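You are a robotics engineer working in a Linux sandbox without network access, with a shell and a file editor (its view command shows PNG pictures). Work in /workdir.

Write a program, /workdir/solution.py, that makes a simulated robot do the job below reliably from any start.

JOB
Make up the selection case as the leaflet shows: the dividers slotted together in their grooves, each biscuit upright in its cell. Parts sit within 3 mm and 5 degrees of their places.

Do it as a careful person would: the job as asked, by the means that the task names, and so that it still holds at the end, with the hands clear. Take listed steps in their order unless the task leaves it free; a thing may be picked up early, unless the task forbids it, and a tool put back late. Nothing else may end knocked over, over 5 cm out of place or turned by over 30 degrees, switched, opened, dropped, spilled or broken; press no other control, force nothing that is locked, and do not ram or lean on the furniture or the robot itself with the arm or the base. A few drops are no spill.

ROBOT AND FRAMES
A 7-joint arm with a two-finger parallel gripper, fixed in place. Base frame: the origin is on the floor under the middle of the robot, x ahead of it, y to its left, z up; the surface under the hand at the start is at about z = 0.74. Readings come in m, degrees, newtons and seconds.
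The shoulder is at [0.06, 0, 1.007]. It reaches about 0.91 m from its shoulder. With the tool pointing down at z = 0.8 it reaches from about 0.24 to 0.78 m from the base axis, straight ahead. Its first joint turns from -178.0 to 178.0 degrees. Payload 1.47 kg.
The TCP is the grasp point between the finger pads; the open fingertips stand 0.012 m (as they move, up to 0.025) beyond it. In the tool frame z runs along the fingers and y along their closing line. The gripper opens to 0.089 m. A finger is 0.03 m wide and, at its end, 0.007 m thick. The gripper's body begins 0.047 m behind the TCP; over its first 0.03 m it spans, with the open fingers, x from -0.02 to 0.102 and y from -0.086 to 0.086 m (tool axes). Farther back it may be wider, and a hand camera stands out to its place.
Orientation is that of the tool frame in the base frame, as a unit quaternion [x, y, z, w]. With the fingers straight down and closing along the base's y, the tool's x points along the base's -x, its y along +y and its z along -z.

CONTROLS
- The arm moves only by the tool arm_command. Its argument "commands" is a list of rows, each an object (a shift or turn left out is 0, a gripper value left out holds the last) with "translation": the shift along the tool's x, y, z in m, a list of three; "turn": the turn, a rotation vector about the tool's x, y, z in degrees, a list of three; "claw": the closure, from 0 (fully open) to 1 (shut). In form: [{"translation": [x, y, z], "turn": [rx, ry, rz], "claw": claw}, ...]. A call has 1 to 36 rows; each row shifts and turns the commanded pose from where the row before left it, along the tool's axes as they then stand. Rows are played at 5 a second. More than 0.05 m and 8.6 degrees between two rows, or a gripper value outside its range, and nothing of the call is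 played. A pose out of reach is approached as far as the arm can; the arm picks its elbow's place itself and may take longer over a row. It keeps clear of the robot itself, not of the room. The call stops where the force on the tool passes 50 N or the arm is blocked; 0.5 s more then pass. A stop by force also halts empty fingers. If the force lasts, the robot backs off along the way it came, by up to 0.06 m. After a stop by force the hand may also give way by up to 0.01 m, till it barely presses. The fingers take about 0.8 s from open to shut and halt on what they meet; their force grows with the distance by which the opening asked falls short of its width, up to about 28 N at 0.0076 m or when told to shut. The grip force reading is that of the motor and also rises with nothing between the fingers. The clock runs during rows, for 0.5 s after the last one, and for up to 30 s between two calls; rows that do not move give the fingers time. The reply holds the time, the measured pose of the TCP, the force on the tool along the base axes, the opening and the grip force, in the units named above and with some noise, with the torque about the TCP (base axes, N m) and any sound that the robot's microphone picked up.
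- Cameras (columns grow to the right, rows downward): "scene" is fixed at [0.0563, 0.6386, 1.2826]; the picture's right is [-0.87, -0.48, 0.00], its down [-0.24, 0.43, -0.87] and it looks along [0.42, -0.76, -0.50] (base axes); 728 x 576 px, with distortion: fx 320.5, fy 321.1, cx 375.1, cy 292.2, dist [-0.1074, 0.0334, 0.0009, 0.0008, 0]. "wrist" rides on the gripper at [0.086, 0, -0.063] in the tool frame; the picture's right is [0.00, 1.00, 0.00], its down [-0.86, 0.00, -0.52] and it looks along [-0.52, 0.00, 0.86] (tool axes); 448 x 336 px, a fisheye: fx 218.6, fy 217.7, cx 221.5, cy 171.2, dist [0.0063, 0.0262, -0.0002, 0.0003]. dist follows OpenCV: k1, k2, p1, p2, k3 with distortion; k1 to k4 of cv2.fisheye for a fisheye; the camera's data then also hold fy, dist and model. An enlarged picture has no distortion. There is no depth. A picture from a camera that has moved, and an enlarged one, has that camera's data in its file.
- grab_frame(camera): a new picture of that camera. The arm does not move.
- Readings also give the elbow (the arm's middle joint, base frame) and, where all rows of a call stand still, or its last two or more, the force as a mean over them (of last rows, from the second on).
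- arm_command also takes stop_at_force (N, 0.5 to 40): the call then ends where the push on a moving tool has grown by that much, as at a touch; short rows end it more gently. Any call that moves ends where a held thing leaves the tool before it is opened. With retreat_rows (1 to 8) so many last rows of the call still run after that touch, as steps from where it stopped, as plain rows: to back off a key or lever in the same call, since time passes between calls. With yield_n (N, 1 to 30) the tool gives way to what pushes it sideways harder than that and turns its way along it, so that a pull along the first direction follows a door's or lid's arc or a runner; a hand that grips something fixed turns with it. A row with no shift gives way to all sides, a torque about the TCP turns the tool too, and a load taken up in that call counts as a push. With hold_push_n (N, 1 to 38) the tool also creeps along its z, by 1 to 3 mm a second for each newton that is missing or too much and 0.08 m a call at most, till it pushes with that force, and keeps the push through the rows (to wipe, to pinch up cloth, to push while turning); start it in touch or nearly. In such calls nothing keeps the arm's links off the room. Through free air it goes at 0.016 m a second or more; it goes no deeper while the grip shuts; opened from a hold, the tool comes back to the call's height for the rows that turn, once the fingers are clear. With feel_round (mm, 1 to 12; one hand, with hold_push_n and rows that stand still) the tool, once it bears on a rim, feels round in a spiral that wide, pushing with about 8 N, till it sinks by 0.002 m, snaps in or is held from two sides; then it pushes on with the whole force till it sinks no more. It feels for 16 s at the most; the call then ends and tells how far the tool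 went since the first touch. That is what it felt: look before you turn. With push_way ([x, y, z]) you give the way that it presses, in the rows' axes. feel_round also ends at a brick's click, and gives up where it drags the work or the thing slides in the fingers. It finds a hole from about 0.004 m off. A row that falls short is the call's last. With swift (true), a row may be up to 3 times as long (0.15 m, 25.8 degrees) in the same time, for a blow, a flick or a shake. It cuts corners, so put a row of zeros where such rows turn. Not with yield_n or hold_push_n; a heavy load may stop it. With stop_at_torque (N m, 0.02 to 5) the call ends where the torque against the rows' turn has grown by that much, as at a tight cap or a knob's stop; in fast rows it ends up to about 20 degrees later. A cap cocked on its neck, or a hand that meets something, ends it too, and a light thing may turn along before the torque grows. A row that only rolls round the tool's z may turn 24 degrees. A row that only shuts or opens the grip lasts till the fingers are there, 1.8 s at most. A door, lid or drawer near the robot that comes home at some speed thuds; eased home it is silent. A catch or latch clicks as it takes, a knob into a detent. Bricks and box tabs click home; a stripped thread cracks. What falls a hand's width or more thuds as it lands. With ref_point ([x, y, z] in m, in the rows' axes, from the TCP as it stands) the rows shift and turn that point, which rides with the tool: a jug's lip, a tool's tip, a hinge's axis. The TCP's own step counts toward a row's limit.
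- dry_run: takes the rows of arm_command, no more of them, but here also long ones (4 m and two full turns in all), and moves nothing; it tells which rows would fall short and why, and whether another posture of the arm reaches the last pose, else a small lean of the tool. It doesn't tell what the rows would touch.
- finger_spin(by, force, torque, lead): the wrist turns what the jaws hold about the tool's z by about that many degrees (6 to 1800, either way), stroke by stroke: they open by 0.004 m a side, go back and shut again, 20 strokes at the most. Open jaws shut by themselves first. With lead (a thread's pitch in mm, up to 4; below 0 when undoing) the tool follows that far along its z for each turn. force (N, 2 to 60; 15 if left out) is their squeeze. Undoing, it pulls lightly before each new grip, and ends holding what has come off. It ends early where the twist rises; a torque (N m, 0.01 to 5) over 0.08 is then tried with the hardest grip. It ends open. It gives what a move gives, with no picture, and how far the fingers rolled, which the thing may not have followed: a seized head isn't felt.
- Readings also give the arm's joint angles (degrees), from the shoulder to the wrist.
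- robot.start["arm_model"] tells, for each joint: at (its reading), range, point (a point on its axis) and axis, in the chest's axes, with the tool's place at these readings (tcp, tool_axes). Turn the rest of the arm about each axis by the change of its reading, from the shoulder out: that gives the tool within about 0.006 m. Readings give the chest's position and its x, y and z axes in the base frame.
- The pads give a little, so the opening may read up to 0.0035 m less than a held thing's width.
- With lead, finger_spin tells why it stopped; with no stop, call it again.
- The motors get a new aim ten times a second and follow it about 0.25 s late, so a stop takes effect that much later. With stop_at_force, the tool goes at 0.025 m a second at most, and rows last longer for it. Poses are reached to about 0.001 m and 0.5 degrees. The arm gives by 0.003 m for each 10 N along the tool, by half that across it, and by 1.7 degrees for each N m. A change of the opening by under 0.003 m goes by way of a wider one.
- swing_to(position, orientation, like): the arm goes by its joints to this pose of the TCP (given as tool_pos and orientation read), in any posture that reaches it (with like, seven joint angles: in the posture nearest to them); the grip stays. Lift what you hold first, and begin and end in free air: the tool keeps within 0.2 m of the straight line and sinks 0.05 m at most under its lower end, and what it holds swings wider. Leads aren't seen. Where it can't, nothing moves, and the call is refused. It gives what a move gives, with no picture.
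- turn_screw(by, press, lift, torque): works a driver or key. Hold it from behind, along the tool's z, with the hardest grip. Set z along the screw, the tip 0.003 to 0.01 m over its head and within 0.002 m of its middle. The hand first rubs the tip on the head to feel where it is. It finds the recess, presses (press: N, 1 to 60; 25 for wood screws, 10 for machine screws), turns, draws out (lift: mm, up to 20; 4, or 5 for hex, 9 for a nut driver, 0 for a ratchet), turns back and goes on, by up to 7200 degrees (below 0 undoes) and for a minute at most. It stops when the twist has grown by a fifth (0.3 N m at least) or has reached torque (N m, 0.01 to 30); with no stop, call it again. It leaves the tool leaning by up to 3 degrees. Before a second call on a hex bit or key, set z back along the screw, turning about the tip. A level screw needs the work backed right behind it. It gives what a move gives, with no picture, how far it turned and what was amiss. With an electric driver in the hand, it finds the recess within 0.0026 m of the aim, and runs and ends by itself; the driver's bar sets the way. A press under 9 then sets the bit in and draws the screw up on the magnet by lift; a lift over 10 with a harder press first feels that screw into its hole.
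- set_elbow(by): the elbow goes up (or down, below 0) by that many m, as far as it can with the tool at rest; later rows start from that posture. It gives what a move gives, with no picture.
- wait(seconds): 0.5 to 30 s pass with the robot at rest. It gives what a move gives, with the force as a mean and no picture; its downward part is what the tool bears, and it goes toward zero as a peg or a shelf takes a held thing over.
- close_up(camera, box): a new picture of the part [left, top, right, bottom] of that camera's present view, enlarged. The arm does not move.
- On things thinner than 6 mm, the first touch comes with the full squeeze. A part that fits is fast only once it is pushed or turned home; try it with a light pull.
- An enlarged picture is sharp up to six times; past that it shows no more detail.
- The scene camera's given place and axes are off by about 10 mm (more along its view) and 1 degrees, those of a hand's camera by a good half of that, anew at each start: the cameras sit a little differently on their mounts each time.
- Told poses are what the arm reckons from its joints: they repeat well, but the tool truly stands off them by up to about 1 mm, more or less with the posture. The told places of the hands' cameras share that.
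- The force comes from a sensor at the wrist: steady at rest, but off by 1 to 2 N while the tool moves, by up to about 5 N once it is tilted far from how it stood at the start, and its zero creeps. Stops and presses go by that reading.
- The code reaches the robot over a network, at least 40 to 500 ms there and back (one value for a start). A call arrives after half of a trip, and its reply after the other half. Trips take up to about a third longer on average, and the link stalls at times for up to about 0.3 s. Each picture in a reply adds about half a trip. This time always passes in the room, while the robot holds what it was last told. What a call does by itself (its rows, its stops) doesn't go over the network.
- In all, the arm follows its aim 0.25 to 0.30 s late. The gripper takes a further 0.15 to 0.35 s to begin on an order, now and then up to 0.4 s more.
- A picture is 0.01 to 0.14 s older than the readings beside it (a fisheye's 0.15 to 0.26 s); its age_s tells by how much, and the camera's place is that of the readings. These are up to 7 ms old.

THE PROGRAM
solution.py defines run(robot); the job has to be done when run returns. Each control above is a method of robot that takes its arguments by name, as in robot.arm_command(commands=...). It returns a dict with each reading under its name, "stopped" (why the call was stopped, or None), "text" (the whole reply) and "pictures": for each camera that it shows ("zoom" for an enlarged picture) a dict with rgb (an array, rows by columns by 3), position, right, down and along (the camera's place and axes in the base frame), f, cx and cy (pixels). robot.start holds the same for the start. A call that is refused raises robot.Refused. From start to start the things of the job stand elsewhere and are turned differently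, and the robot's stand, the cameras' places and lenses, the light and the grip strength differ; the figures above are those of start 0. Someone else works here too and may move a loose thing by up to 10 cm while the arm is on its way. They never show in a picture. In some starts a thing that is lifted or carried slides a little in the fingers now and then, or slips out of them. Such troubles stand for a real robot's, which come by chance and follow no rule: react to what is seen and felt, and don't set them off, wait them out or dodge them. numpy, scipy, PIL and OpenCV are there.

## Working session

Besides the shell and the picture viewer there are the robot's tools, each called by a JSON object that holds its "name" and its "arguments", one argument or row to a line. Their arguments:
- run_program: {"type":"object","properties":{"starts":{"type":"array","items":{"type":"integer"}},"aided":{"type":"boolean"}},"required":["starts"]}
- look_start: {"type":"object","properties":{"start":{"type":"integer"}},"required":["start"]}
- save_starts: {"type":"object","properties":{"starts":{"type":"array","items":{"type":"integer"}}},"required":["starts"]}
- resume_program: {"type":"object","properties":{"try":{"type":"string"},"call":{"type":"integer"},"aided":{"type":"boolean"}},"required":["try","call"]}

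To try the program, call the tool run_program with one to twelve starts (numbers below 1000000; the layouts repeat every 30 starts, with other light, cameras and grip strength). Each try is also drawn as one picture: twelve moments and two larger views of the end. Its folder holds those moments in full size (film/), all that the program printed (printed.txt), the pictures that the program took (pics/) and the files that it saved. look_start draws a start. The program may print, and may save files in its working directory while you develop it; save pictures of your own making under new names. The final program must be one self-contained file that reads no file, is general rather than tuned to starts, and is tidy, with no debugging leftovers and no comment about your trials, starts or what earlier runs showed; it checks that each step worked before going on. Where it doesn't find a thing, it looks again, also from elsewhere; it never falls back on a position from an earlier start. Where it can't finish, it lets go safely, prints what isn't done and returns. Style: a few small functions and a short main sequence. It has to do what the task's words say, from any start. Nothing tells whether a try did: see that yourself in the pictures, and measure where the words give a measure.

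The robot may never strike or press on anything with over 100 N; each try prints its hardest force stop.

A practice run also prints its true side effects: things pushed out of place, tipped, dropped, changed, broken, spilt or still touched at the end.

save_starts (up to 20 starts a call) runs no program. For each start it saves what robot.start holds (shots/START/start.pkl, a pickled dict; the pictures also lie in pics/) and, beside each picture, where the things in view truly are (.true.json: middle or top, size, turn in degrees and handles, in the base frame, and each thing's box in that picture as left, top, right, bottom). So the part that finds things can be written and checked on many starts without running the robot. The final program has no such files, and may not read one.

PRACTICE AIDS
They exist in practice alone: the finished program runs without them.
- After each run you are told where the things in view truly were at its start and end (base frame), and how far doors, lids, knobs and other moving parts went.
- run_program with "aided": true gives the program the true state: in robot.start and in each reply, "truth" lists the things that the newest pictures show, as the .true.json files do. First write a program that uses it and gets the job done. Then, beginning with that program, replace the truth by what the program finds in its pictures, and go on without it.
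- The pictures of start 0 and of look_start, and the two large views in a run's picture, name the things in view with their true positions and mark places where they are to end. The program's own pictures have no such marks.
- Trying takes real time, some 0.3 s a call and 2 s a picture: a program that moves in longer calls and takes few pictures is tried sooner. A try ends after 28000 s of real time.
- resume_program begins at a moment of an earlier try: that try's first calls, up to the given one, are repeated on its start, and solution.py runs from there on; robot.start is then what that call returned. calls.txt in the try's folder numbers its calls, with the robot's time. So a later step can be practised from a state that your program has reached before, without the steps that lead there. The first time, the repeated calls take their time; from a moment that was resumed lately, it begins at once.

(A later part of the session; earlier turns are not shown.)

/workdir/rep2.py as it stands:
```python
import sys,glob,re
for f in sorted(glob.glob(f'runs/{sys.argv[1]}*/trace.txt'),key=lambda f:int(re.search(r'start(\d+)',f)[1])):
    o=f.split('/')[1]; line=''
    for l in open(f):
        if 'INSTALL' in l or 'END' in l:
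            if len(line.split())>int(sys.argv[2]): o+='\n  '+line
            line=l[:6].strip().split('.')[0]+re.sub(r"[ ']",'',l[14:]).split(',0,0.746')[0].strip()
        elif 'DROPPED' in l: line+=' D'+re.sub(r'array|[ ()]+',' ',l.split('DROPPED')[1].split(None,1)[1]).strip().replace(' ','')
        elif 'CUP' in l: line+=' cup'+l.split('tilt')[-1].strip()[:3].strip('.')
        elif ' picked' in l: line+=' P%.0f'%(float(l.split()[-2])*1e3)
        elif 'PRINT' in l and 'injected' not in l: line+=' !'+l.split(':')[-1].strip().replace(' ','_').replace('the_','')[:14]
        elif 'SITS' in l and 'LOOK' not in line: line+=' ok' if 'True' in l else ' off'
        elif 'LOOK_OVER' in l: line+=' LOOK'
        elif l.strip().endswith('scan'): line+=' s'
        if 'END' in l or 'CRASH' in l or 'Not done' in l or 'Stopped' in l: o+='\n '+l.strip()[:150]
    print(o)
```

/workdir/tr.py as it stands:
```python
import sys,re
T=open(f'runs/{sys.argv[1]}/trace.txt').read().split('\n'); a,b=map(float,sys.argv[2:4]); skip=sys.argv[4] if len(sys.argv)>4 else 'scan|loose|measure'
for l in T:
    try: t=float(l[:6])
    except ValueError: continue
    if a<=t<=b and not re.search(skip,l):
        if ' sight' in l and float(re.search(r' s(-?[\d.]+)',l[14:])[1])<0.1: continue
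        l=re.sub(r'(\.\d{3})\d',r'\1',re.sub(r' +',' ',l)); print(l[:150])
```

{"name": "run_program", "arguments": {
  "starts": [509,513,6004,514,515,516,517,518,519,520],
  "aided": true
}}

```text
start 509: the program ran to its end; ended at 1293 s after 686 calls; force stops 0; side effects: none; picture: runs/056_start509/film.png
truly, at the start (base frame, m): selection case middle [0.609, 0.113, 0.755], turned -94.0 degrees; cream divider middle [0.554, 0.347, 0.76], turned -85.0 degrees; cream divider middle [0.594, 0.351, 0.76], turned -85.0 degrees; black divider middle [0.634, 0.355, 0.76], turned -85.0 degrees; black divider middle [0.674, 0.358, 0.76], turned -85.0 degrees; iced gem middle [0.675, -0.067, 0.757], turned 84.0 degrees; chocolate cup middle [0.775, -0.235, 0.754], turned 151.0 degrees; pistachio macaron middle [0.626, -0.285, 0.754], turned -2.0 degrees; jam drop middle [0.37, -0.133, 0.754], turned -56.0 degrees; lemon round middle [0.704, -0.288, 0.754], turned -100.0 degrees; jam drop middle [0.524, -0.126, 0.757], turned 73.0 degrees; pistachio macaron middle [0.651, -0.21, 0.757], turned 177.0 degrees; chocolate cup middle [0.367, 0.058, 0.754], turned -66.0 degrees; iced gem middle [0.595, -0.089, 0.757], turned 89.0 degrees; divider rack middle [0.614, 0.353, 0.748], turned -85.0 degrees; fuse cap middle [0.528, 0.511, 0.751], turned 90.0 degrees
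truly, at the end (base frame, m): selection case middle [0.609, 0.113, 0.755], turned -94.0 degrees; cream divider middle [0.578, 0.115, 0.758], turned -94.0 degrees; cream divider middle [0.64, 0.111, 0.758], turned -94.0 degrees; black divider middle [0.606, 0.082, 0.758], turned -4.0 degrees; black divider middle [0.611, 0.144, 0.758], turned -4.0 degrees; iced gem middle [0.665, 0.047, 0.759], turned 6.0 degrees; chocolate cup middle [0.547, 0.117, 0.759], turned 77.0 degrees; pistachio macaron middle [0.543, 0.057, 0.759], turned -7.0 degrees; jam drop middle [0.613, 0.175, 0.759], turned 119.0 degrees; lemon round middle [0.61, 0.113, 0.759], turned -105.0 degrees; jam drop middle [0.603, 0.051, 0.759], turned 70.0 degrees; pistachio macaron middle [0.675, 0.17, 0.759], turned 173.0 degrees; chocolate cup middle [0.671, 0.109, 0.759], turned -82.0 degrees; iced gem middle [0.551, 0.18, 0.759], turned 84.0 degrees; baking tray middle [0.598, -0.152, 0.744], turned -89.0 degrees; selection leaflet middle [0.856, 0.058, 0.873], turned -91.0 degrees

start 513: the program ran to its end; ended at 974 s after 527 calls; force stops 0; side effects: none; picture: runs/056_start513/film.png
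truly, at the start (base frame, m): selection case middle [0.52, 0.055, 0.755], turned -79.0 degrees; cream divider middle [0.585, 0.308, 0.76], turned -103.0 degrees; cream divider middle [0.624, 0.299, 0.76], turned -103.0 degrees; black divider middle [0.663, 0.29, 0.76], turned -103.0 degrees; black divider middle [0.702, 0.281, 0.76], turned -103.0 degrees; iced gem middle [0.594, -0.185, 0.757], turned 3.0 degrees; chocolate cup middle [0.52, -0.132, 0.757], turned 127.0 degrees; pistachio macaron middle [0.671, -0.114, 0.757], turned -133.0 degrees; jam drop middle [0.804, -0.248, 0.754], turned -8.0 degrees; lemon round middle [0.546, -0.256, 0.757], turned -115.0 degrees; jam drop middle [0.689, -0.026, 0.754], turned -131.0 degrees; pistachio macaron middle [0.575, -0.338, 0.754], turned 118.0 degrees; chocolate cup middle [0.365, -0.284, 0.754], turned 36.0 degrees; iced gem middle [0.397, -0.108, 0.754], turned 75.0 degrees; baking tray middle [0.593, -0.202, 0.744], turned -90.0 degrees
truly, at the end (base frame, m): selection case middle [0.52, 0.055, 0.755], turned -79.0 degrees; cream divider middle [0.49, 0.049, 0.758], turned -79.0 degrees; cream divider middle [0.551, 0.061, 0.758], turned -79.0 degrees; black divider middle [0.526, 0.025, 0.758], turned -169.0 degrees; black divider middle [0.515, 0.086, 0.758], turned 11.0 degrees; iced gem middle [0.448, 0.105, 0.759], turned 62.0 degrees; chocolate cup middle [0.459, 0.044, 0.759], turned -78.0 degrees; pistachio macaron middle [0.472, -0.018, 0.759], turned -122.0 degrees; jam drop middle [0.509, 0.116, 0.759], turned -77.0 degrees; lemon round middle [0.521, 0.055, 0.759], turned -54.0 degrees; jam drop middle [0.532, -0.006, 0.759], turned -115.0 degrees; pistachio macaron middle [0.568, 0.128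, 0.759], turned 94.0 degrees; chocolate cup middle [0.582, 0.067, 0.759], turned 46.0 degrees; iced gem middle [0.592, 0.005, 0.759], turned 86.0 degrees; baking tray middle [0.593, -0.202, 0.744], turned -90.0 degrees; selection leaflet middle [0.869, 0.041, 0.873], turned -88.0 degrees

start 6004: the program ran to its end; ended at 742 s after 421 calls; force stops 0; side effects: none; picture: runs/056_start6004/film.png
truly, at the start (base frame, m): selection case middle [0.583, 0.085, 0.755], turned -89.0 degrees; cream divider middle [0.523, 0.304, 0.76], turned -60.0 degrees; cream divider middle [0.558, 0.324, 0.76], turned -60.0 degrees; black divider middle [0.593, 0.344, 0.76], turned -60.0 degrees; black divider middle [0.627, 0.364, 0.76], turned -60.0 degrees; iced gem middle [0.581, -0.158, 0.757], turned 78.0 degrees; chocolate cup middle [0.349, -0.233, 0.754], turned 18.0 degrees; pistachio macaron middle [0.649, -0.211, 0.757], turned 101.0 degrees; jam drop middle [0.57, -0.24, 0.757], turned 124.0 degrees; lemon round middle [0.764, -0.16, 0.754], turned 139.0 degrees; jam drop middle [0.383, 0.074, 0.754], turned 130.0 degrees; pistachio macaron middle [0.753, -0.279, 0.754], turned -117.0 degrees; chocolate cup middle [0.4, -0.012, 0.754], turned 108.0 degrees; iced gem middle [0.511, -0.17, 0.757], turned -15.0 degrees; baking tray middle [0.593, -0.152, 0.744], turned -90.0 degrees; divider rack middle [0.575, 0.334, 0.748], turned -60.0 degrees
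truly, at the end (base frame, m): selection case middle [0.582, 0.086, 0.755], turned -89.0 degrees; cream divider middle [0.551, 0.086, 0.758], turned -89.0 degrees; cream divider middle [0.613, 0.087, 0.758], turned -89.0 degrees; black divider middle [0.581, 0.117, 0.758], turned 1.0 degrees; black divider middle [0.583, 0.055, 0.758], turned 1.0 degrees; iced gem middle [0.585, -0.157, 0.757], turned 77.0 degrees; chocolate cup middle [0.349, -0.233, 0.754], turned 18.0 degrees; pistachio macaron middle [0.652, -0.211, 0.757], turned 100.0 degrees; jam drop middle [0.58, 0.148, 0.759], turned 125.0 degrees; lemon round middle [0.582, 0.086, 0.759], turned -141.0 degrees; jam drop middle [0.583, 0.024, 0.759], turned 130.0 degrees; pistachio macaron middle [0.753, -0.279, 0.754], turned -117.0 degrees; chocolate cup middle [0.666, -0.139, 0.764], turned -172.0 degrees; iced gem middle [0.515, -0.168, 0.757], turned -16.0 degrees; baking tray middle [0.596, -0.152, 0.744], turned -91.0 degrees; selection leaflet middle [0.846, 0.111, 0.873], turned -89.0 degrees

start 514: the program ran to its end; ended at 998 s after 571 calls; force stops 0; side effects: none; picture: runs/056_start514/film.png
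truly, at the start (base frame, m): selection case middle [0.583, 0.085, 0.755], turned -89.0 degrees; cream divider middle [0.523, 0.304, 0.76], turned -60.0 degrees; cream divider middle [0.558, 0.324, 0.76], turned -60.0 degrees; black divider middle [0.593, 0.344, 0.76], turned -60.0 degrees; black divider middle [0.627, 0.364, 0.76], turned -60.0 degrees; iced gem middle [0.581, -0.158, 0.757], turned 78.0 degrees; chocolate cup middle [0.349, -0.233, 0.754], turned 18.0 degrees; pistachio macaron middle [0.649, -0.211, 0.757], turned 101.0 degrees; jam drop middle [0.57, -0.24, 0.757], turned 124.0 degrees; lemon round middle [0.764, -0.16, 0.754], turned 139.0 degrees; jam drop middle [0.383, 0.074, 0.754], turned 130.0 degrees; pistachio macaron middle [0.753, -0.279, 0.754], turned -117.0 degrees; chocolate cup middle [0.4, -0.012, 0.754], turned 108.0 degrees; iced gem middle [0.511, -0.17, 0.757], turned -15.0 degrees; baking tray middle [0.593, -0.152, 0.744], turned -90.0 degrees
truly, at the end (base frame, m): selection case middle [0.583, 0.085, 0.755], turned -89.0 degrees; cream divider middle [0.552, 0.085, 0.758], turned -89.0 degrees; cream divider middle [0.614, 0.086, 0.758], turned -89.0 degrees; black divider middle [0.582, 0.116, 0.758], turned 1.0 degrees; black divider middle [0.584, 0.054, 0.758], turned 1.0 degrees; iced gem middle [0.645, 0.025, 0.759], turned -66.0 degrees; chocolate cup middle [0.646, 0.087, 0.759], turned 19.0 degrees; pistachio macaron middle [0.523, 0.023, 0.759], turned 103.0 degrees; jam drop middle [0.581, 0.147, 0.759], turned 137.0 degrees; lemon round middle [0.584, 0.085, 0.759], turned -140.0 degrees; jam drop middle [0.585, 0.024, 0.759], turned 145.0 degrees; pistachio macaron middle [0.643, 0.149, 0.759],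 turned -146.0 degrees; chocolate cup middle [0.52, 0.084, 0.759], turned 107.0 degrees; iced gem middle [0.52, 0.145, 0.759], turned -12.0 degrees; baking tray middle [0.596, -0.15, 0.744], turned -89.0 degrees; selection leaflet middle [0.846, 0.111, 0.873], turned -89.0 degrees

start 515: the program ran to its end; ended at 909 s after 442 calls; force stops 0; side effects: none; picture: runs/056_start515/film.png
truly, at the start (base frame, m): selection case middle [0.596, 0.208, 0.755], turned -90.0 degrees; cream divider middle [0.468, 0.462, 0.76], turned -97.0 degrees; cream divider middle [0.508, 0.457, 0.76], turned -97.0 degrees; black divider middle [0.548, 0.453, 0.76], turned -97.0 degrees; black divider middle [0.588, 0.448, 0.76], turned -97.0 degrees; iced gem middle [0.439, 0.187, 0.754], turned 117.0 degrees; chocolate cup middle [0.331, 0.026, 0.754], turned 0.0 degrees; pistachio macaron middle [0.852, -0.17, 0.754], turned -107.0 degrees; jam drop middle [0.563, -0.135, 0.757], turned -44.0 degrees; lemon round middle [0.69, -0.106, 0.757], turned -84.0 degrees; jam drop middle [0.363, 0.123, 0.754], turned 131.0 degrees; pistachio macaron middle [0.669, 0.03, 0.757], turned 11.0 degrees; chocolate cup middle [0.521, -0.009, 0.757], turned 5.0 degrees; iced gem middle [0.419, -0.05, 0.754], turned 12.0 degrees; baking tray middle [0.594, -0.045, 0.744], turned -90.0 degrees
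truly, at the end (base frame, m): selection case middle [0.596, 0.208, 0.755], turned -90.0 degrees; cream divider middle [0.566, 0.207, 0.758], turned -90.0 degrees; cream divider middle [0.627, 0.208, 0.758], turned -90.0 degrees; black divider middle [0.596, 0.176, 0.758], turned -180.0 degrees; black divider middle [0.596, 0.239, 0.758], turned -180.0 degrees; iced gem middle [0.439, 0.187, 0.754], turned 117.0 degrees; chocolate cup middle [0.331, 0.026, 0.754], turned 0.0 degrees; pistachio macaron middle [0.852, -0.17, 0.754], turned -107.0 degrees; jam drop middle [0.596, 0.269, 0.759], turned -44.0 degrees; lemon round middle [0.596, 0.208, 0.759], turned -5.0 degrees; jam drop middle [0.587, -0.061, 0.764], turned 9.0 degrees; pistachio macaron middle [0.672, 0.04, 0.757], turned 12.0 degrees; chocolate cup middle [0.535, 0.207, 0.759], turned 6.0 degrees; iced gem middle [0.419, -0.05, 0.754], turned 12.0 degrees; baking tray middle [0.597, -0.039, 0.744], turned -90.0 degrees

start 516: the program ran to its end; ended at 935 s after 547 calls; force stops 0; side effects: none; picture: runs/056_start516/film.png
truly, at the start (base frame, m): selection case middle [0.504, 0.156, 0.755], turned -90.0 degrees; cream divider middle [0.552, 0.373, 0.76], turned -71.0 degrees; cream divider middle [0.589, 0.386, 0.76], turned -71.0 degrees; black divider middle [0.627, 0.399, 0.76], turned -71.0 degrees; black divider middle [0.665, 0.412, 0.76], turned -71.0 degrees; iced gem middle [0.86, -0.156, 0.754], turned 12.0 degrees; chocolate cup middle [0.676, 0.221, 0.754], turned 126.0 degrees; pistachio macaron middle [0.672, -0.164, 0.757], turned 44.0 degrees; jam drop middle [0.532, -0.108, 0.757], turned -142.0 degrees; lemon round middle [0.777, -0.128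, 0.754], turned 124.0 degrees; jam drop middle [0.406, -0.119, 0.754], turned -163.0 degrees; pistachio macaron middle [0.431, -0.216, 0.754], turned -114.0 degrees; chocolate cup middle [0.614, -0.236, 0.754], turned 159.0 degrees; iced gem middle [0.396, -0.047, 0.754], turned -14.0 degrees; baking tray middle [0.593, -0.102, 0.744], turned -90.0 degrees
truly, at the end (base frame, m): selection case middle [0.504, 0.156, 0.755], turned -90.0 degrees; cream divider middle [0.473, 0.156, 0.758], turned -90.0 degrees; cream divider middle [0.535, 0.156, 0.758], turned -90.0 degrees; black divider middle [0.504, 0.125, 0.758], turned 0.0 degrees; black divider middle [0.504, 0.187, 0.758], turned -180.0 degrees; iced gem middle [0.442, 0.218, 0.759], turned 12.0 degrees; chocolate cup middle [0.442, 0.156, 0.759], turned 125.0 degrees; pistachio macaron middle [0.443, 0.094, 0.759], turned 44.0 degrees; jam drop middle [0.504, 0.218, 0.759], turned -154.0 degrees; lemon round middle [0.504, 0.157, 0.759], turned 78.0 degrees; jam drop middle [0.503, 0.096, 0.759], turned -165.0 degrees; pistachio macaron middle [0.567, 0.219, 0.759], turned -110.0 degrees; chocolate cup middle [0.566, 0.157, 0.759], turned 159.0 degrees; iced gem middle [0.435, 0.328, 0.753], turned 15.0 degrees; baking tray middle [0.593, -0.102, 0.744], turned -90.0 degrees

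start 517: the program ran to its end; ended at 819 s after 503 calls; force stops 0; side effects: none; picture: runs/056_start517/film.png
truly, at the start (base frame, m): selection case middle [0.63, 0.256, 0.755], turned -87.0 degrees; cream divider middle [0.422, 0.475, 0.76], turned -70.0 degrees; cream divider middle [0.459, 0.489, 0.76], turned -70.0 degrees; black divider middle [0.497, 0.503, 0.76], turned -70.0 degrees; black divider middle [0.534, 0.517, 0.76], turned -70.0 degrees; iced gem middle [0.527, 0.069, 0.757], turned 131.0 degrees; chocolate cup middle [0.343, 0.077, 0.754], turned 148.0 degrees; pistachio macaron middle [0.59, 0.002, 0.757], turned -96.0 degrees; jam drop middle [0.561, -0.077, 0.757], turned -150.0 degrees; lemon round middle [0.809, -0.048, 0.754], turned 48.0 degrees; jam drop middle [0.407, -0.048, 0.754], turned -66.0 degrees; pistachio macaron middle [0.38, 0.184, 0.754], turned 172.0 degrees; chocolate cup middle [0.604, 0.062, 0.757], turned 90.0 degrees; iced gem middle [0.657, -0.038, 0.757], turned -98.0 degrees; baking tray middle [0.593, -0.002, 0.744], turned -90.0 degrees
truly, at the end (base frame, m): selection case middle [0.629, 0.256, 0.755], turned -87.0 degrees; cream divider middle [0.598, 0.255, 0.758], turned -87.0 degrees; cream divider middle [0.66, 0.258, 0.758], turned -87.0 degrees; black divider middle [0.63, 0.226, 0.758], turned 3.0 degrees; black divider middle [0.627, 0.287, 0.758], turned 3.0 degrees; iced gem middle [0.563, 0.315, 0.759], turned 134.0 degrees; chocolate cup middle [0.69, 0.26, 0.759], turned 128.0 degrees; pistachio macaron middle [0.57, 0.192, 0.759], turned 172.0 degrees; jam drop middle [0.626, 0.317, 0.759], turned -146.0 degrees; lemon round middle [0.629, 0.256, 0.759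], turned 122.0 degrees; jam drop middle [0.632, 0.194, 0.759], turned -63.0 degrees; pistachio macaron middle [0.688, 0.322, 0.759], turned 173.0 degrees; chocolate cup middle [0.568, 0.253, 0.759], turned 94.0 degrees; iced gem middle [0.693, 0.197, 0.759], turned -99.0 degrees; baking tray middle [0.593, -0.002, 0.744], turned -90.0 degrees

start 518: the program ran to its end; ended at 1045 s after 643 calls; force stops 0; side effects: none; picture: runs/056_start518/film.png
truly, at the start (base frame, m): selection case middle [0.499, 0.166, 0.755], turned -1.0 degrees; cream divider middle [0.572, 0.399, 0.76], turned -87.0 degrees; cream divider middle [0.612, 0.401, 0.76], turned -87.0 degrees; black divider middle [0.652, 0.402, 0.76], turned -87.0 degrees; black divider middle [0.692, 0.404, 0.76], turned -87.0 degrees; iced gem middle [0.361, -0.14, 0.754], turned 45.0 degrees; chocolate cup middle [0.576, -0.174, 0.757], turned -10.0 degrees; pistachio macaron middle [0.668, -0.053, 0.757], turned -175.0 degrees; jam drop middle [0.642, -0.179, 0.757], turned -66.0 degrees; lemon round middle [0.766, -0.235, 0.754], turned -168.0 degrees; jam drop middle [0.676, 0.105, 0.754], turned 20.0 degrees; pistachio macaron middle [0.552, -0.107, 0.757], turned 165.0 degrees; chocolate cup middle [0.44, -0.203, 0.754], turned 61.0 degrees; iced gem middle [0.817, -0.169, 0.754], turned -87.0 degrees; baking tray middle [0.593, -0.102, 0.744], turned -90.0 degrees
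truly, at the end (base frame, m): selection case middle [0.495, 0.162, 0.755], turned 1.0 degrees; cream divider middle [0.495, 0.193, 0.758], turned 1.0 degrees; cream divider middle [0.496, 0.131, 0.758], turned 1.0 degrees; black divider middle [0.464, 0.162, 0.758], turned -89.0 degrees; black divider middle [0.527, 0.162, 0.758], turned -89.0 degrees; iced gem middle [0.435, 0.1, 0.759], turned 46.0 degrees; chocolate cup middle [0.494, 0.225, 0.759], turned -11.0 degrees; pistachio macaron middle [0.557, 0.1, 0.759], turned -169.0 degrees; jam drop middle [0.556, 0.163, 0.759], turned 79.0 degrees; lemon round middle [0.496, 0.162, 0.759], turned -98.0 degrees; jam drop middle [0.433, 0.162, 0.759], turned 20.0 degrees; pistachio macaron middle [0.434, 0.224, 0.759], turned -146.0 degrees; chocolate cup middle [0.494, 0.1, 0.759], turned 61.0 degrees; iced gem middle [0.558, 0.225, 0.759], turned -146.0 degrees; baking tray middle [0.593, -0.102, 0.744], turned -90.0 degrees

start 519: the program ran to its end; ended at 827 s after 482 calls; force stops 0; side effects: none; picture: runs/056_start519/film.png
truly, at the start (base frame, m): selection case middle [0.596, 0.163, 0.755], turned -96.0 degrees; cream divider middle [0.497, 0.385, 0.76], turned -80.0 degrees; cream divider middle [0.537, 0.391, 0.76], turned -80.0 degrees; black divider middle [0.576, 0.398, 0.76], turned -80.0 degrees; black divider middle [0.616, 0.405, 0.76], turned -80.0 degrees; iced gem middle [0.592, -0.176, 0.757], turned 99.0 degrees; chocolate cup middle [0.314, -0.107, 0.754], turned 136.0 degrees; pistachio macaron middle [0.533, -0.183, 0.757], turned 80.0 degrees; jam drop middle [0.762, -0.122, 0.754], turned 81.0 degrees; lemon round middle [0.87, -0.127, 0.754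], turned -36.0 degrees; jam drop middle [0.408, 0.099, 0.754], turned -31.0 degrees; pistachio macaron middle [0.566, -0.08, 0.757], turned 44.0 degrees; chocolate cup middle [0.382, -0.001, 0.754], turned 41.0 degrees; iced gem middle [0.666, -0.032, 0.757], turned 26.0 degrees; baking tray middle [0.593, -0.102, 0.744], turned -90.0 degrees
truly, at the end (base frame, m): selection case middle [0.596, 0.163, 0.755], turned -96.0 degrees; cream divider middle [0.565, 0.166, 0.758], turned -96.0 degrees; cream divider middle [0.628, 0.16, 0.758], turned -96.0 degrees; black divider middle [0.599, 0.194, 0.758], turned -5.0 degrees; black divider middle [0.593, 0.133, 0.758], turned -6.0 degrees; iced gem middle [0.541, 0.231, 0.759], turned 94.0 degrees; chocolate cup middle [0.657, 0.157, 0.759], turned 131.0 degrees; pistachio macaron middle [0.529, 0.109, 0.759], turned 29.0 degrees; jam drop middle [0.59, 0.101, 0.759], turned 75.0 degrees; lemon round middle [0.596, 0.164, 0.759], turned -1.0 degrees; jam drop middle [0.602, 0.225, 0.759], turned -40.0 degrees; pistachio macaron middle [0.664, 0.218, 0.759], turned 38.0 degrees; chocolate cup middle [0.535, 0.169, 0.759], turned 35.0 degrees; iced gem middle [0.652, 0.096, 0.759], turned 18.0 degrees; baking tray middle [0.593, -0.102, 0.744], turned -90.0 degrees

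start 520: the program ran to its end; ended at 948 s after 505 calls; force stops 0; side effects: none; picture: runs/056_start520/film.png
truly, at the start (base frame, m): selection case middle [0.592, 0.099, 0.755], turned 101.0 degrees; cream divider middle [0.487, 0.351, 0.76], turned -88.0 degrees; cream divider middle [0.527, 0.352, 0.76], turned -88.0 degrees; black divider middle [0.567, 0.354, 0.76], turned -88.0 degrees; black divider middle [0.607, 0.355, 0.76], turned -88.0 degrees; iced gem middle [0.718, -0.212, 0.757], turned -40.0 degrees; chocolate cup middle [0.763, 0.074, 0.754], turned -22.0 degrees; pistachio macaron middle [0.631, -0.108, 0.757], turned 44.0 degrees; jam drop middle [0.615, -0.288, 0.754], turned 171.0 degrees; lemon round middle [0.421, -0.158, 0.754], turned -13.0 degrees; jam drop middle [0.901, -0.215, 0.754], turned -26.0 degrees; pistachio macaron middle [0.446, -0.26, 0.754], turned 57.0 degrees; chocolate cup middle [0.401, -0.008, 0.754], turned 121.0 degrees; iced gem middle [0.547, -0.104, 0.757], turned 50.0 degrees; divider rack middle [0.547, 0.353, 0.748], turned -88.0 degrees
truly, at the end (base frame, m): selection case middle [0.592, 0.098, 0.755], turned 101.0 degrees; cream divider middle [0.561, 0.093, 0.758], turned -79.0 degrees; cream divider middle [0.623, 0.104, 0.758], turned -79.0 degrees; black divider middle [0.586, 0.129, 0.758], turned 11.0 degrees; black divider middle [0.598, 0.068, 0.758], turned -169.0 degrees; iced gem middle [0.665, 0.048, 0.759], turned -36.0 degrees; chocolate cup middle [0.532, 0.087, 0.759], turned 28.0 degrees; pistachio macaron middle [0.543, 0.026, 0.759], turned 55.0 degrees; jam drop middle [0.603, 0.037, 0.759], turned -179.0 degrees; lemon round middle [0.592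, 0.097, 0.759], turned -9.0 degrees; jam drop middle [0.579, 0.159, 0.759], turned -21.0 degrees; pistachio macaron middle [0.643, 0.17, 0.759], turned 67.0 degrees; chocolate cup middle [0.651, 0.11, 0.759], turned 132.0 degrees; iced gem middle [0.52, 0.147, 0.759], turned 62.0 degrees; baking tray middle [0.65, -0.152, 0.744], turned -90.0 degrees
```

```bash
cd /workdir && python3 rep2.py 056 4 | cut -c1-300
```

```text
056_start509
  217(jam,-1,0 P39 D[5.,-0.],82,19 s cup82 !felt1 P38 cup180 P40 cup105 P39 P39 ok
  433(jam,1,0 !felt1 P38 cup82 P40 cup180 P40 cup105 P39 P40 ok
  662(chocolate,0,-1 !felt0 !felt0 !felt0 s P40 D[-27.,-77.],149,13 s cup149 P40 cup82 P40 P40 ok
  993(gem,-1,-1 P40 D[14.,-72.],180,7 s !felt0 cup180 P40 cup180 P40 cup105 P39 P39 ok LOOK
  1228(jam,-1,0 s P39 ok !1292.3_PRINT_T
 1292.3 END [0.2 0.2 0.2 0.8 1.  1.7 0.4 0.4 0.4 1.5 0.6 1.  1.5] tilt 0.0 cpu 41
056_start513
  298(chocolate,0,1 P40 D[-32.,-8.],0,37 s cup0 !felt1 P40 cup82 P39 cup180 P40 cup82 P39 P40 ok
  546(chocolate,0,-1 s !felt0 P39 ok
  664(pistachio,1,-1 P40 D[-23.,-98.],180,7 s cup180 P40 cup105 P39 P40 ok
  821(gem,1,1 P40 D[-21.,-40.],5,39 s P40 ok
  917(gem,-1,-1 P40 ok LOOK !973.9_PRINT_Th
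 973.9 END [0.4 0.6 1.1 0.4 1.  0.2 0.8 0.8 1.2 1.1 1.1 1.2 1.2] tilt 1.0 cpu 32
056_start514
  208(jam,-1,0 P40 D[-4.,1.],82,19 s cup82 !felt1 P37 P40 ok
  345(jam,1,0 P40 D[9.,71.],136,20 s !felt0 cup136 !felt1 P38 cup180 P40 cup82 P39 P40 ok
  593(chocolate,0,-1 !felt0 !felt0 !felt0 s !felt0 P40 ok
  778(gem,1,1 P39 D[4.,90.],180,7 s !felt0 P40 ok
  874(gem,-1,-1 cup180 P40 cup105 P39 P40 ok LOOK !997.6_PRINT_Th
 997.6 END [0.5 0.5 0.5 0.5 1.  1.4 0.9 1.  1.4 1.4 1.3 0.9 1.4] tilt 0.0 cpu 37
056_start515
  227(jam,-1,0 P40 D[-3.,-3.],82,19 s cup82 !felt1 P38 cup180 P40 cup105 P39 P40 ok
 901.5 PRINT Stopped: too many attempts
 908.5 PRINT Not done: chocolate biscuit for place (0, -1), pistachio biscuit for place (-1, 1), pistachio biscuit for place (1, -1), gem biscuit for p
  510(chocolate,0,-1 !felt1 P38 cup0 P39 cup0 P40 cup0 P39 cup0 P40 cup0 P39 cup0 P39 cup0 P39 cup0 P40 cup0 P39 cup0 P39 !too_many_attem !chocolate_bisc
 908.5 END [  1.4   0.    0.    1.    0.  123.    1.    1.4 123.  174.  230.4 126.3 222.9] tilt 0.0 cpu 24
056_start516
  181(lemon,0,0 P40 D[-38.,17.],0,37 s P39 ok
  315(jam,1,0 !fingers_did_no s P40 ok
  539(pistachio,1,-1 P40 D[-30.,35.],0,37 s s !fingers_did_no s P40 ok
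  685(gem,1,1 P39 D[110.,8.],180,7 s P39 P39 ok
  802(gem,-1,-1 s s s !felt0 !it_is_not_to_b LOOK
 934.2 PRINT Not done: gem biscuit for place (-1, -1)
  897(jam,1,0 off P38 ok !gem_biscuit_fo
 934.2 END [  0.    0.    0.    0.    1.    2.2   0.    0.    1.    1.    1.4   0.  175.4] tilt 0.0 cpu 54
056_start517
  311(chocolate,0,-1 P40 D[-2.,-1.],82,19 s cup82 !felt1 P39 P40 ok
  441(pistachio,-1,1 P40 D[6.,-2.],82,19 s cup82 !felt1 P37 P39 off P38 ok
  663(gem,-1,-1 P40 D[10.,-8.],0,13 s off !fingers_did_no s off P38 ok LOOK !818.3_PRINT_Th
 818.3 END [0.6 0.4 0.4 1.1 0.  0.3 0.9 0.9 1.2 1.2 0.9 0.9 1.2] tilt 0.0 cpu 29
056_start518
  64(cream,0,-0.5 P4 !held_thing_lef s ok
  123(black,0.5,0,90,0.746) P4 !held_thing_lef s P4 off P4 ok P4 ok
  296(black,-0.5,0,90,0.746) !held_thing_lef s P4 ok
  441(jam,1,0 P40 D[-0.,10.],132,21 s cup132 !felt1 P38 cup180 P39 cup105 P39 P40 ok
  622(chocolate,0,1 P40 D[15.,35.],0,38 s cup0 !felt0 P39 ok
  749(pistachio,-1,1 P40 D[5.,9.],133,21 s cup133 !felt1 P38 cup180 P40 cup105 P39 P40 ok
  998(gem,-1,-1 P40 ok LOOK !1044.9_PRINT_T
 1044.9 END [0.5 0.5 1.1 0.5 1.  1.1 1.  1.  2.1 2.3 1.5 2.1 1.4] tilt 3.0 cpu 64
056_start519
  277(jam,1,0 P39 D[8.,8.],0,13 s off !fingers_did_no s off P38 ok
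  507(pistachio,-1,1 P40 D[-4.,1.],82,19 s cup82 !felt1 P38 P40 ok
  722(gem,-1,-1 P40 D[-24.,36.],2,38 s P40 ok LOOK !826.9_PRINT_Th
 826.9 END [0.3 1.2 0.3 0.9 1.  0.6 0.6 0.8 0.8 1.6 0.2 0.2 1.4] tilt 0.0 cpu 34
056_start520
  194(lemon,0,0 P40 D[5.,-71.],136,21 s !felt0 cup136 !felt1 P39 cup82 P38 P40 ok
  397(jam,-1,0 P40 P39 D[-52.,-5.],82,13 s !felt0 P39 ok
  539(jam,1,0 cup82 P37 P39 ok
  819(gem,-1,-1 P40 D[33.,-20.],0,37 s !felt0 P40 ok LOOK !947.9_PRINT_Th
 947.9 END [1.1 0.6 0.6 0.4 1.  0.8 1.2 1.2 1.9 0.7 2.1 0.7 1. ] tilt 3.0 cpu 34
056_start6004
  225(jam,1,0 P39 !held_thing_lef s off !fingers_did_no s off P38 ok
 735.1 PRINT Stopped: too many attempts
 742.0 PRINT Not done: chocolate biscuit for place (0, 1), chocolate biscuit for place (0, -1), pistachio biscuit for place (-1, 1), pistachio biscuit 
  352(chocolate,0,1 P40 D[-72.,-9.],123,21 s cup123 !felt1 !held_thing_lef s cup125 !felt1 P38 cup82 P39 cup0 P39 cup82 P39 cup180 P40 cup82 P39 cup0 P39 cup82 P39 cup180 P40 !too_many_attem !chocolate_bisc
 742.0 END [  0.5   0.5   0.5   0.5   0.    0.1   0.9 267.6 227.5 268.1 360.2 311.  191.8] tilt 105.0 cpu 37
```

```bash
cd /workdir && python3 tr.py 056_start6004 480 545 | cut -c1-150 | head -40; echo; python3 tr.py 056_start513 330 380 | cut -c1-150 | head -20; echo; python3 tr.py 056_start516 802 900 | cut -c1-150 | head -40; cat t_im.py; cat p9_log.py
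```

```text
 484.3 lower [-0.2 -0.2 18.8] [29.4, 58.7, -30.8, 84.3, -40.4, 61.0, 125.4]
 492.9 top_to_left CUP 71 tumbled chocolate [ 0.664 -0.136 0.74 100. ] s0.25 err [-1.7 7.4 7. ] dyaw 79.0 tilt 82
 501.2 lower [ 0.1 0.3 -1.1] [-0.2, 0.2, 0.0]
 504.7 picked [ 0.666 -0.141 0.771 -80.005 -15.423 -0.038] 0.038 16.2
 504.7 spot [ 0.664 -0.14 0.74 0. ]
 508.5 SET_DOWN
 513.4 lower [ 0.2 -0.2 13.5] [28.8, 58.5, -30.9, 86.0, -41.7, 59.7, 126.6]
 522.4 top_to_left CUP 72 tumbled chocolate [ 0.663 -0.132 0.74 0. ] s0.25 err [-1.5 0.1 -4. ] dyaw -56.0 tilt 0
 530.3 lower [-0. -0.9 -0.3] [-0.4, 0.5, -0.4]
 533.8 picked [ 0.668 -0.133 0.771 0.227 -15.060 0.03 ] 0.039 16.2
 533.8 spot [ 0.664 -0.14 0.74 0. ]
 538.6 SET_DOWN
 543.6 lower [-0.1 -0.3 12.8] [29.8, 58.6, -32.3, 86.9, -40.8, 58.3, 126.5]

 353.7 top_to_left CUP 55 tumbled chocolate [ 0.475 0.015 0.746 160. ] s0.25 err [ 2.5 1.7 -24. ] dyaw 28.0 tilt 0
 361.5 lower [-0.2 -0.8 43.4] [-0.1, -0.4, 1.2]
 362.9 PRINT FELT: felt1
 372.7 lower [0.1 0.4 0.8] [0.0, -1.0, 0.8]
 376.1 picked [ 0.479 0.014 0.801 -20.328 -15.055 -0.014] 0.039 13.9
 377.5 spot [0.682 0.059 0.74 0. ]

 802.8 tri 131 gem [0.442 0.218 0.745 0. ] s0.32 err [ 0.1 0.5 -0.9] dyaw -0.0 tilt 0
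 802.8 SITS True gem [ 0.2 0.1 -0.9] s0.32
 802.8 INSTALL ('gem', -1, -1, 0, 0.746)
 828.0 sight 137 gem [0.434 0.332 0.77 0. ] s0.35 err [-0.6 4.7 30. ] dyaw -0.0 tilt 180
 830.2 tri 138 gem [0.435 0.324 0.74 0. ] s0.06 err [ 0.4 -3.8 0. ] dyaw -0.0 tilt 180
 858.8 UNWIND [ 0.5 -0.05 1.03 90.16 14.95 -0.02] [-43.2, -5.4, 28.1, 112.5, 17.5, 77.0, -110.1]
 878.5 lower [0.1 0.2 1.9] [0.3, 0.0, 0.2]
 880.0 PRINT FELT: felt0
 884.9 sight 148 gem [0.431 0.322 0.77 0. ] s0.30 err [-3.2 -5.5 30. ] dyaw -0.0 tilt 180
 886.9 tri 149 gem [0.431 0.322 0.745 0. ] s0.08 err [-3.2 -5.1 5.6] dyaw -0.0 tilt 180
 886.9 PRINT gem biscuit for place (-1, -1): it is not to be found within reach
 886.9 LOOK_OVER
 897.9 SITS True lemon [ 0.7 -0.2 0. ] s0.48
 897.9 SITS True jam [1.3 1.4 0. ] s0.26
 897.9 SITS False jam [2.5 0.9 0. ] s0.40
 897.9 SITS True chocolate [-0. 0.2 0. ] s0.40
 897.9 SITS True chocolate [ 0.3 -0.2 0. ] s0.36
 897.9 SITS True pistachio [-0.7 -0.3 0. ] s0.35
 897.9 SITS True pistachio [ 0.9 -0.9 0. ] s0.35
 897.9 SITS True gem [ 0. -0.2 0. ] s0.24
 897.9 INSTALL ('jam', 1, 0, 0, 0.746)
from dev import *
ims=[]
for a in sys.argv[1:]:
    r,idx=a.split(':'); L=logs(r)[r]
    for i in idx.split(','):
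        p=min(L,key=lambda p:abs(p['time']-float(i[1:]))) if i[0]=='t' else L[int(i)]
        im=bgr(p); cv2.putText(im,'%s %d t%d'%(r[-2:],p['i'],p['time']),(5,20),0,0.6,(0,0,255),2); ims.append(im)
while len(ims)%3: ims.append(ims[0]*0)
cv2.imwrite('/tmp/a.png',np.vstack([np.hstack(ims[i:i+3]) for i in range(0,len(ims),3)]))


# ================= development only =================
import pickle as _pk, traceback as _tb, time as _time
np.set_printoptions(suppress=True, linewidth=220, precision=4)
_N={'selection case':'case','cream divider':'cream','black divider':'black','lemon round':'lemon','jam drop':'jam','chocolate cup':'chocolate','pistachio macaron':'pistachio','iced gem':'gem'}
_f=open('trace.txt','w'); _G={'truth':[],'log':[],'t':0,'tag':''}; _print=print
def _w(*a): _print('%6.1f'%_G['t'],*a,file=_f,flush=True)
def print(*a): _w('PRINT',*a)
def _true(kind,p):
    T=[t for t in _G['truth'] if _N.get(t['name'])==kind.split()[-1]]
    return min(T,key=lambda t:np.hypot(*(np.array(t['centre'][:2])-p[:2]))) if T else None
def _err(th):
    t=_true(th.kind,th.place); s='%s %s s%.2f'%(th.kind,th.place,th.score)
    if t: s+=' err %s dyaw %.1f tilt %s'%(((th.place[:3]-np.r_[t['centre'][:2],t['foot_top_z'][0]])*1e3).round(1),wrap(th.place[3]-t['yaw'],180)*(th.kind not in TOPPINGS),t['tilt'])
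    return s
def _hook(owner,name,before=None,after=None):
    get=(lambda:owner[name]) if isinstance(owner,dict) else (lambda:getattr(owner,name))
    try: fn=get()
    except (KeyError,AttributeError): return
    def g(*a,**k):
        if before: before(*a,**k)
        old=_G['tag']; _G['tag']=old+'/'+name
        try: r=fn(*a,**k)
        finally: _G['tag']=old
        if after: after(r,*a,**k)
        return r
    owner.__setitem__(name,g) if isinstance(owner,dict) else setattr(owner,name,g)
class _Robot:
    def __init__(s,r): s.r=r; s.start=r.start; s.Refused=r.Refused
    def __getattr__(s,n):
        def g(**k):
            r=getattr(s.r,n)(**k); _G['t']=r.get('time_s',_G['t'])
            if r.get('truth') and n=='grab_frame': _G['truth']=r['truth']
            if 'short' in r['text']: _w('SHORT',r['text'][:300],r['joint angles'])
            if 'thud' in r['text'] or 'click' in r['text']: _w('SOUND',r['text'][-120:])
            if r.get('stopped') and 'as was asked' not in r['stopped']: _w('STOP',r['stopped'][:80],r['tool_pos'],r['gripper_width'])
            return r
        return g
def _looked(v,arm):
    _G['log'].append(dict(v.picture,rgb=cv2.imencode('.png',v.picture['rgb'])[1],tag=_G['tag'],part=tuple(_G.get('part',())),pose=v.pose,width=v.opening,mount=arm.mount,tint=arm.tint,truth=_G['truth'],time=_G['t'],joints=arm.reading['joint angles']))
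_g=globals()
_hook(Arm,'look',after=_looked)
_hook(Bench,'__init__',after=lambda r,b,a:_G.update(bench=b,arm=a))
_hook(Arm,'lower',after=lambda r,a,p,**k:_w('   lower',((a.pose-p)[:3]*1e3).round(1),a.reading['joint angles'] if p[4]>50 else a.reading['ft_force']))
_hook(Bench,'scan',before=lambda *a:_w('scan'))
_hook(Bench,'list_loose',after=lambda r,b,*a:_w('loose',' '.join('%s(%.2f,%.2f)%.2f'%(t.kind[:3]+t.kind[4:7]*(' ' in t.kind),*t.place[:2],t.score) for t in b.loose)))
_hook(Bench,'free_spot',after=lambda r,*a:_w('  spot',r))
_hook(_g,'calibrate',after=lambda r,*a:_w('cal',r))
_hook(_g,'measure',after=lambda r,*a,**k:'sight' in _G['tag'] or 'triang' in _G['tag'] or _w('  measure',len(_G['log'])-1,_G['tag'].split('/')[-1],_err(r)))
_hook(_g,'sight',after=lambda r,*a,**k:_w('  sight',len(_G['log'])-1,_err(r)))
_hook(_g,'triangulate',after=lambda r,*a,**k:_w('  tri',len(_G['log'])-1,_err(r)))
_hook(Arm,'unwind',before=lambda a:_w('UNWIND',a.pose.round(2),a.reading['joint angles']),after=lambda r,a:a.strained and _w('PRINT REFUSED SWING'))
_hook(_g,'stand_in',after=lambda r,a,p:_w('   stood',((a.pose-p)[:3]*1e3).round(1)))
_hook(_g,'install',before=lambda a,b,p,**k:(_G.update(part=p),_w('INSTALL',tuple(p))))
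_hook(_g,'pick',after=lambda r,a,*x,**k:_w('  picked',r,a.opening,a.reading['grasp_force']))
_hook(_g,'sits_at',after=lambda r,t,g,tol:apart(t.place,g)<0.03 and _w('  SITS',r,t.kind,(np.r_[relative(t.place,g),t.place[2]-g[2]]*1e3).round(1),'s%.2f'%t.score))
_hook(_g,'approach',after=lambda r,*a:r and r.kind in FALLEN and _w('  top_to_left',r.place,round(r.score,2),{k:v for k,v in (_true(r.kind,r.place) or {}).items() if k in('tilt','foot_top_z')}))
for _n in ('set_down','look_over','drag_clear','drag','rescue'): _hook(_g,_n,before=lambda *a,_n=_n,**k:_w('  '+_n.upper()))
#INJECT
_run=run
def run(robot):
    try:
        _run(_Robot(robot)); _G['arm'].look(); b=_G['bench']; C=_true('case',b.case)
        if C:
            b.case=np.r_[C['centre'][:2],TABLE,b.case[3]+wrap(C['yaw']-b.case[3],180)]; o=[]
            for p in PARTS:
                g=b.goal(p); t=_true(p.kind,g); o.append((np.linalg.norm(np.r_[t['centre'][:2],t['foot_top_z'][0]]-g[:3])*1e3,t['tilt']) if t else (999,0))
            _w('END',np.array(o)[:,0].round(1),'tilt',np.array(o)[:,1].max(),'cpu',round(_time.process_time()))
    except Exception: _w('CRASH',_tb.format_exc())
    finally: _pk.dump(_G['log'],open('log.pkl','wb'))
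```

```bash
cd /workdir && awk '$1>513 && $1<524' runs/056_start6004/trace.txt | cut -c1-160; echo;  awk '$1>335 && $1<354' runs/056_start513/trace.txt | cut -c1-400; echo; awk '$1>802 && $1<880' runs/056_start516/trace.txt | cut -c1-300; python3 t_im.py 056_start6004:71,72 056_start513:55 056_start516:135,137,138
```

```text
 513.4    lower [ 0.2 -0.2 13.5] [28.8, 58.5, -30.9, 86.0, -41.7, 59.7, 126.6]
 522.4   sight 72 chocolate [ 0.6635 -0.1329  0.74    0.    ] s0.00 err [-1.5  0.1 -4. ] dyaw -0.0 tilt 0
 522.4   top_to_left CUP 72 tumbled chocolate [ 0.6635 -0.1329  0.74    0.    ] s0.25 err [-1.5  0.1 -4. ] dyaw -56.0 tilt 0

 341.0   measure 54 scan case [ 0.522   0.0535  0.74   10.7   ] s0.24 err [ 1.  -1.5  0. ] dyaw 89.7 tilt 0
 341.0 loose cho(0.46,0.01)0.51 cho(0.37,-0.28)0.38 pis(0.67,-0.12)0.53 pis(0.57,-0.34)0.52 gem(0.59,-0.19)0.51 gem(0.40,-0.11)0.47 tumled(0.46,0.01)0.40 tumled(0.37,-0.28)0.25 tumled(0.59,-0.19)0.25 tumled(0.40,-0.11)0.25
 353.7   sight 55 chocolate [  0.4755   0.0157   0.746  160.    ] s0.00 err [  2.5   1.7 -24. ] dyaw 0.0 tilt 0
 353.7   top_to_left CUP 55 tumbled chocolate [  0.4755   0.0157   0.746  160.    ] s0.25 err [  2.5   1.7 -24. ] dyaw 28.0 tilt 0

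 802.8   measure 131 approach case [ 0.5041  0.1562  0.74   89.9   ] s0.45 err [0.1 0.2 0. ] dyaw -0.1 tilt 0
 802.8   tri 131 gem [0.4421 0.2185 0.7451 0.    ] s0.32 err [ 0.1  0.5 -0.9] dyaw -0.0 tilt 0
 802.8   SITS True gem [ 0.2  0.1 -0.9] s0.32
 802.8 INSTALL ('gem', -1, -1, 0, 0.746)
 809.7   sight 132 gem [ 0.8599 -0.1555  0.742  40.    ] s0.00 err [ 417.9 -373.5   -4. ] dyaw 0.0 tilt 0
 809.7 scan
 821.9   measure 136 scan case [ 0.5059  0.1556  0.74   -0.35  ] s0.25 err [ 1.9 -0.4  0. ] dyaw 89.7 tilt 0
 821.9 loose gem(0.43,0.33)0.16
 828.0   sight 137 gem [0.4344 0.3327 0.77   0.    ] s0.35 err [-0.6  4.7 30. ] dyaw -0.0 tilt 180
 830.2   tri 138 gem [0.4354 0.3242 0.74   0.    ] s0.06 err [ 0.4 -3.8  0. ] dyaw -0.0 tilt 180
 830.2 scan
 841.8   measure 142 scan case [ 0.5044  0.1553  0.74   -0.1   ] s0.23 err [ 0.4 -0.7  0. ] dyaw 89.9 tilt 0
 841.8 loose 
 841.8 scan
 854.7   measure 146 scan case [0.5042 0.1564 0.74   0.    ] s0.25 err [0.2 0.4 0. ] dyaw -90.0 tilt 0
 858.8 UNWIND [ 0.5  -0.05  1.03 90.16 14.95 -0.02] [-43.2, -5.4, 28.1, 112.5, 17.5, 77.0, -110.1]
 860.5 loose gem(0.43,0.32)0.10
 869.2   sight 147 gem [ 0.5662  0.0944  0.746  90.    ] s0.00 err [ 124.2 -123.6    0. ] dyaw 0.0 tilt 0
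 878.5    lower [0.1 0.2 1.9] [0.3, 0.0, 0.2]
```

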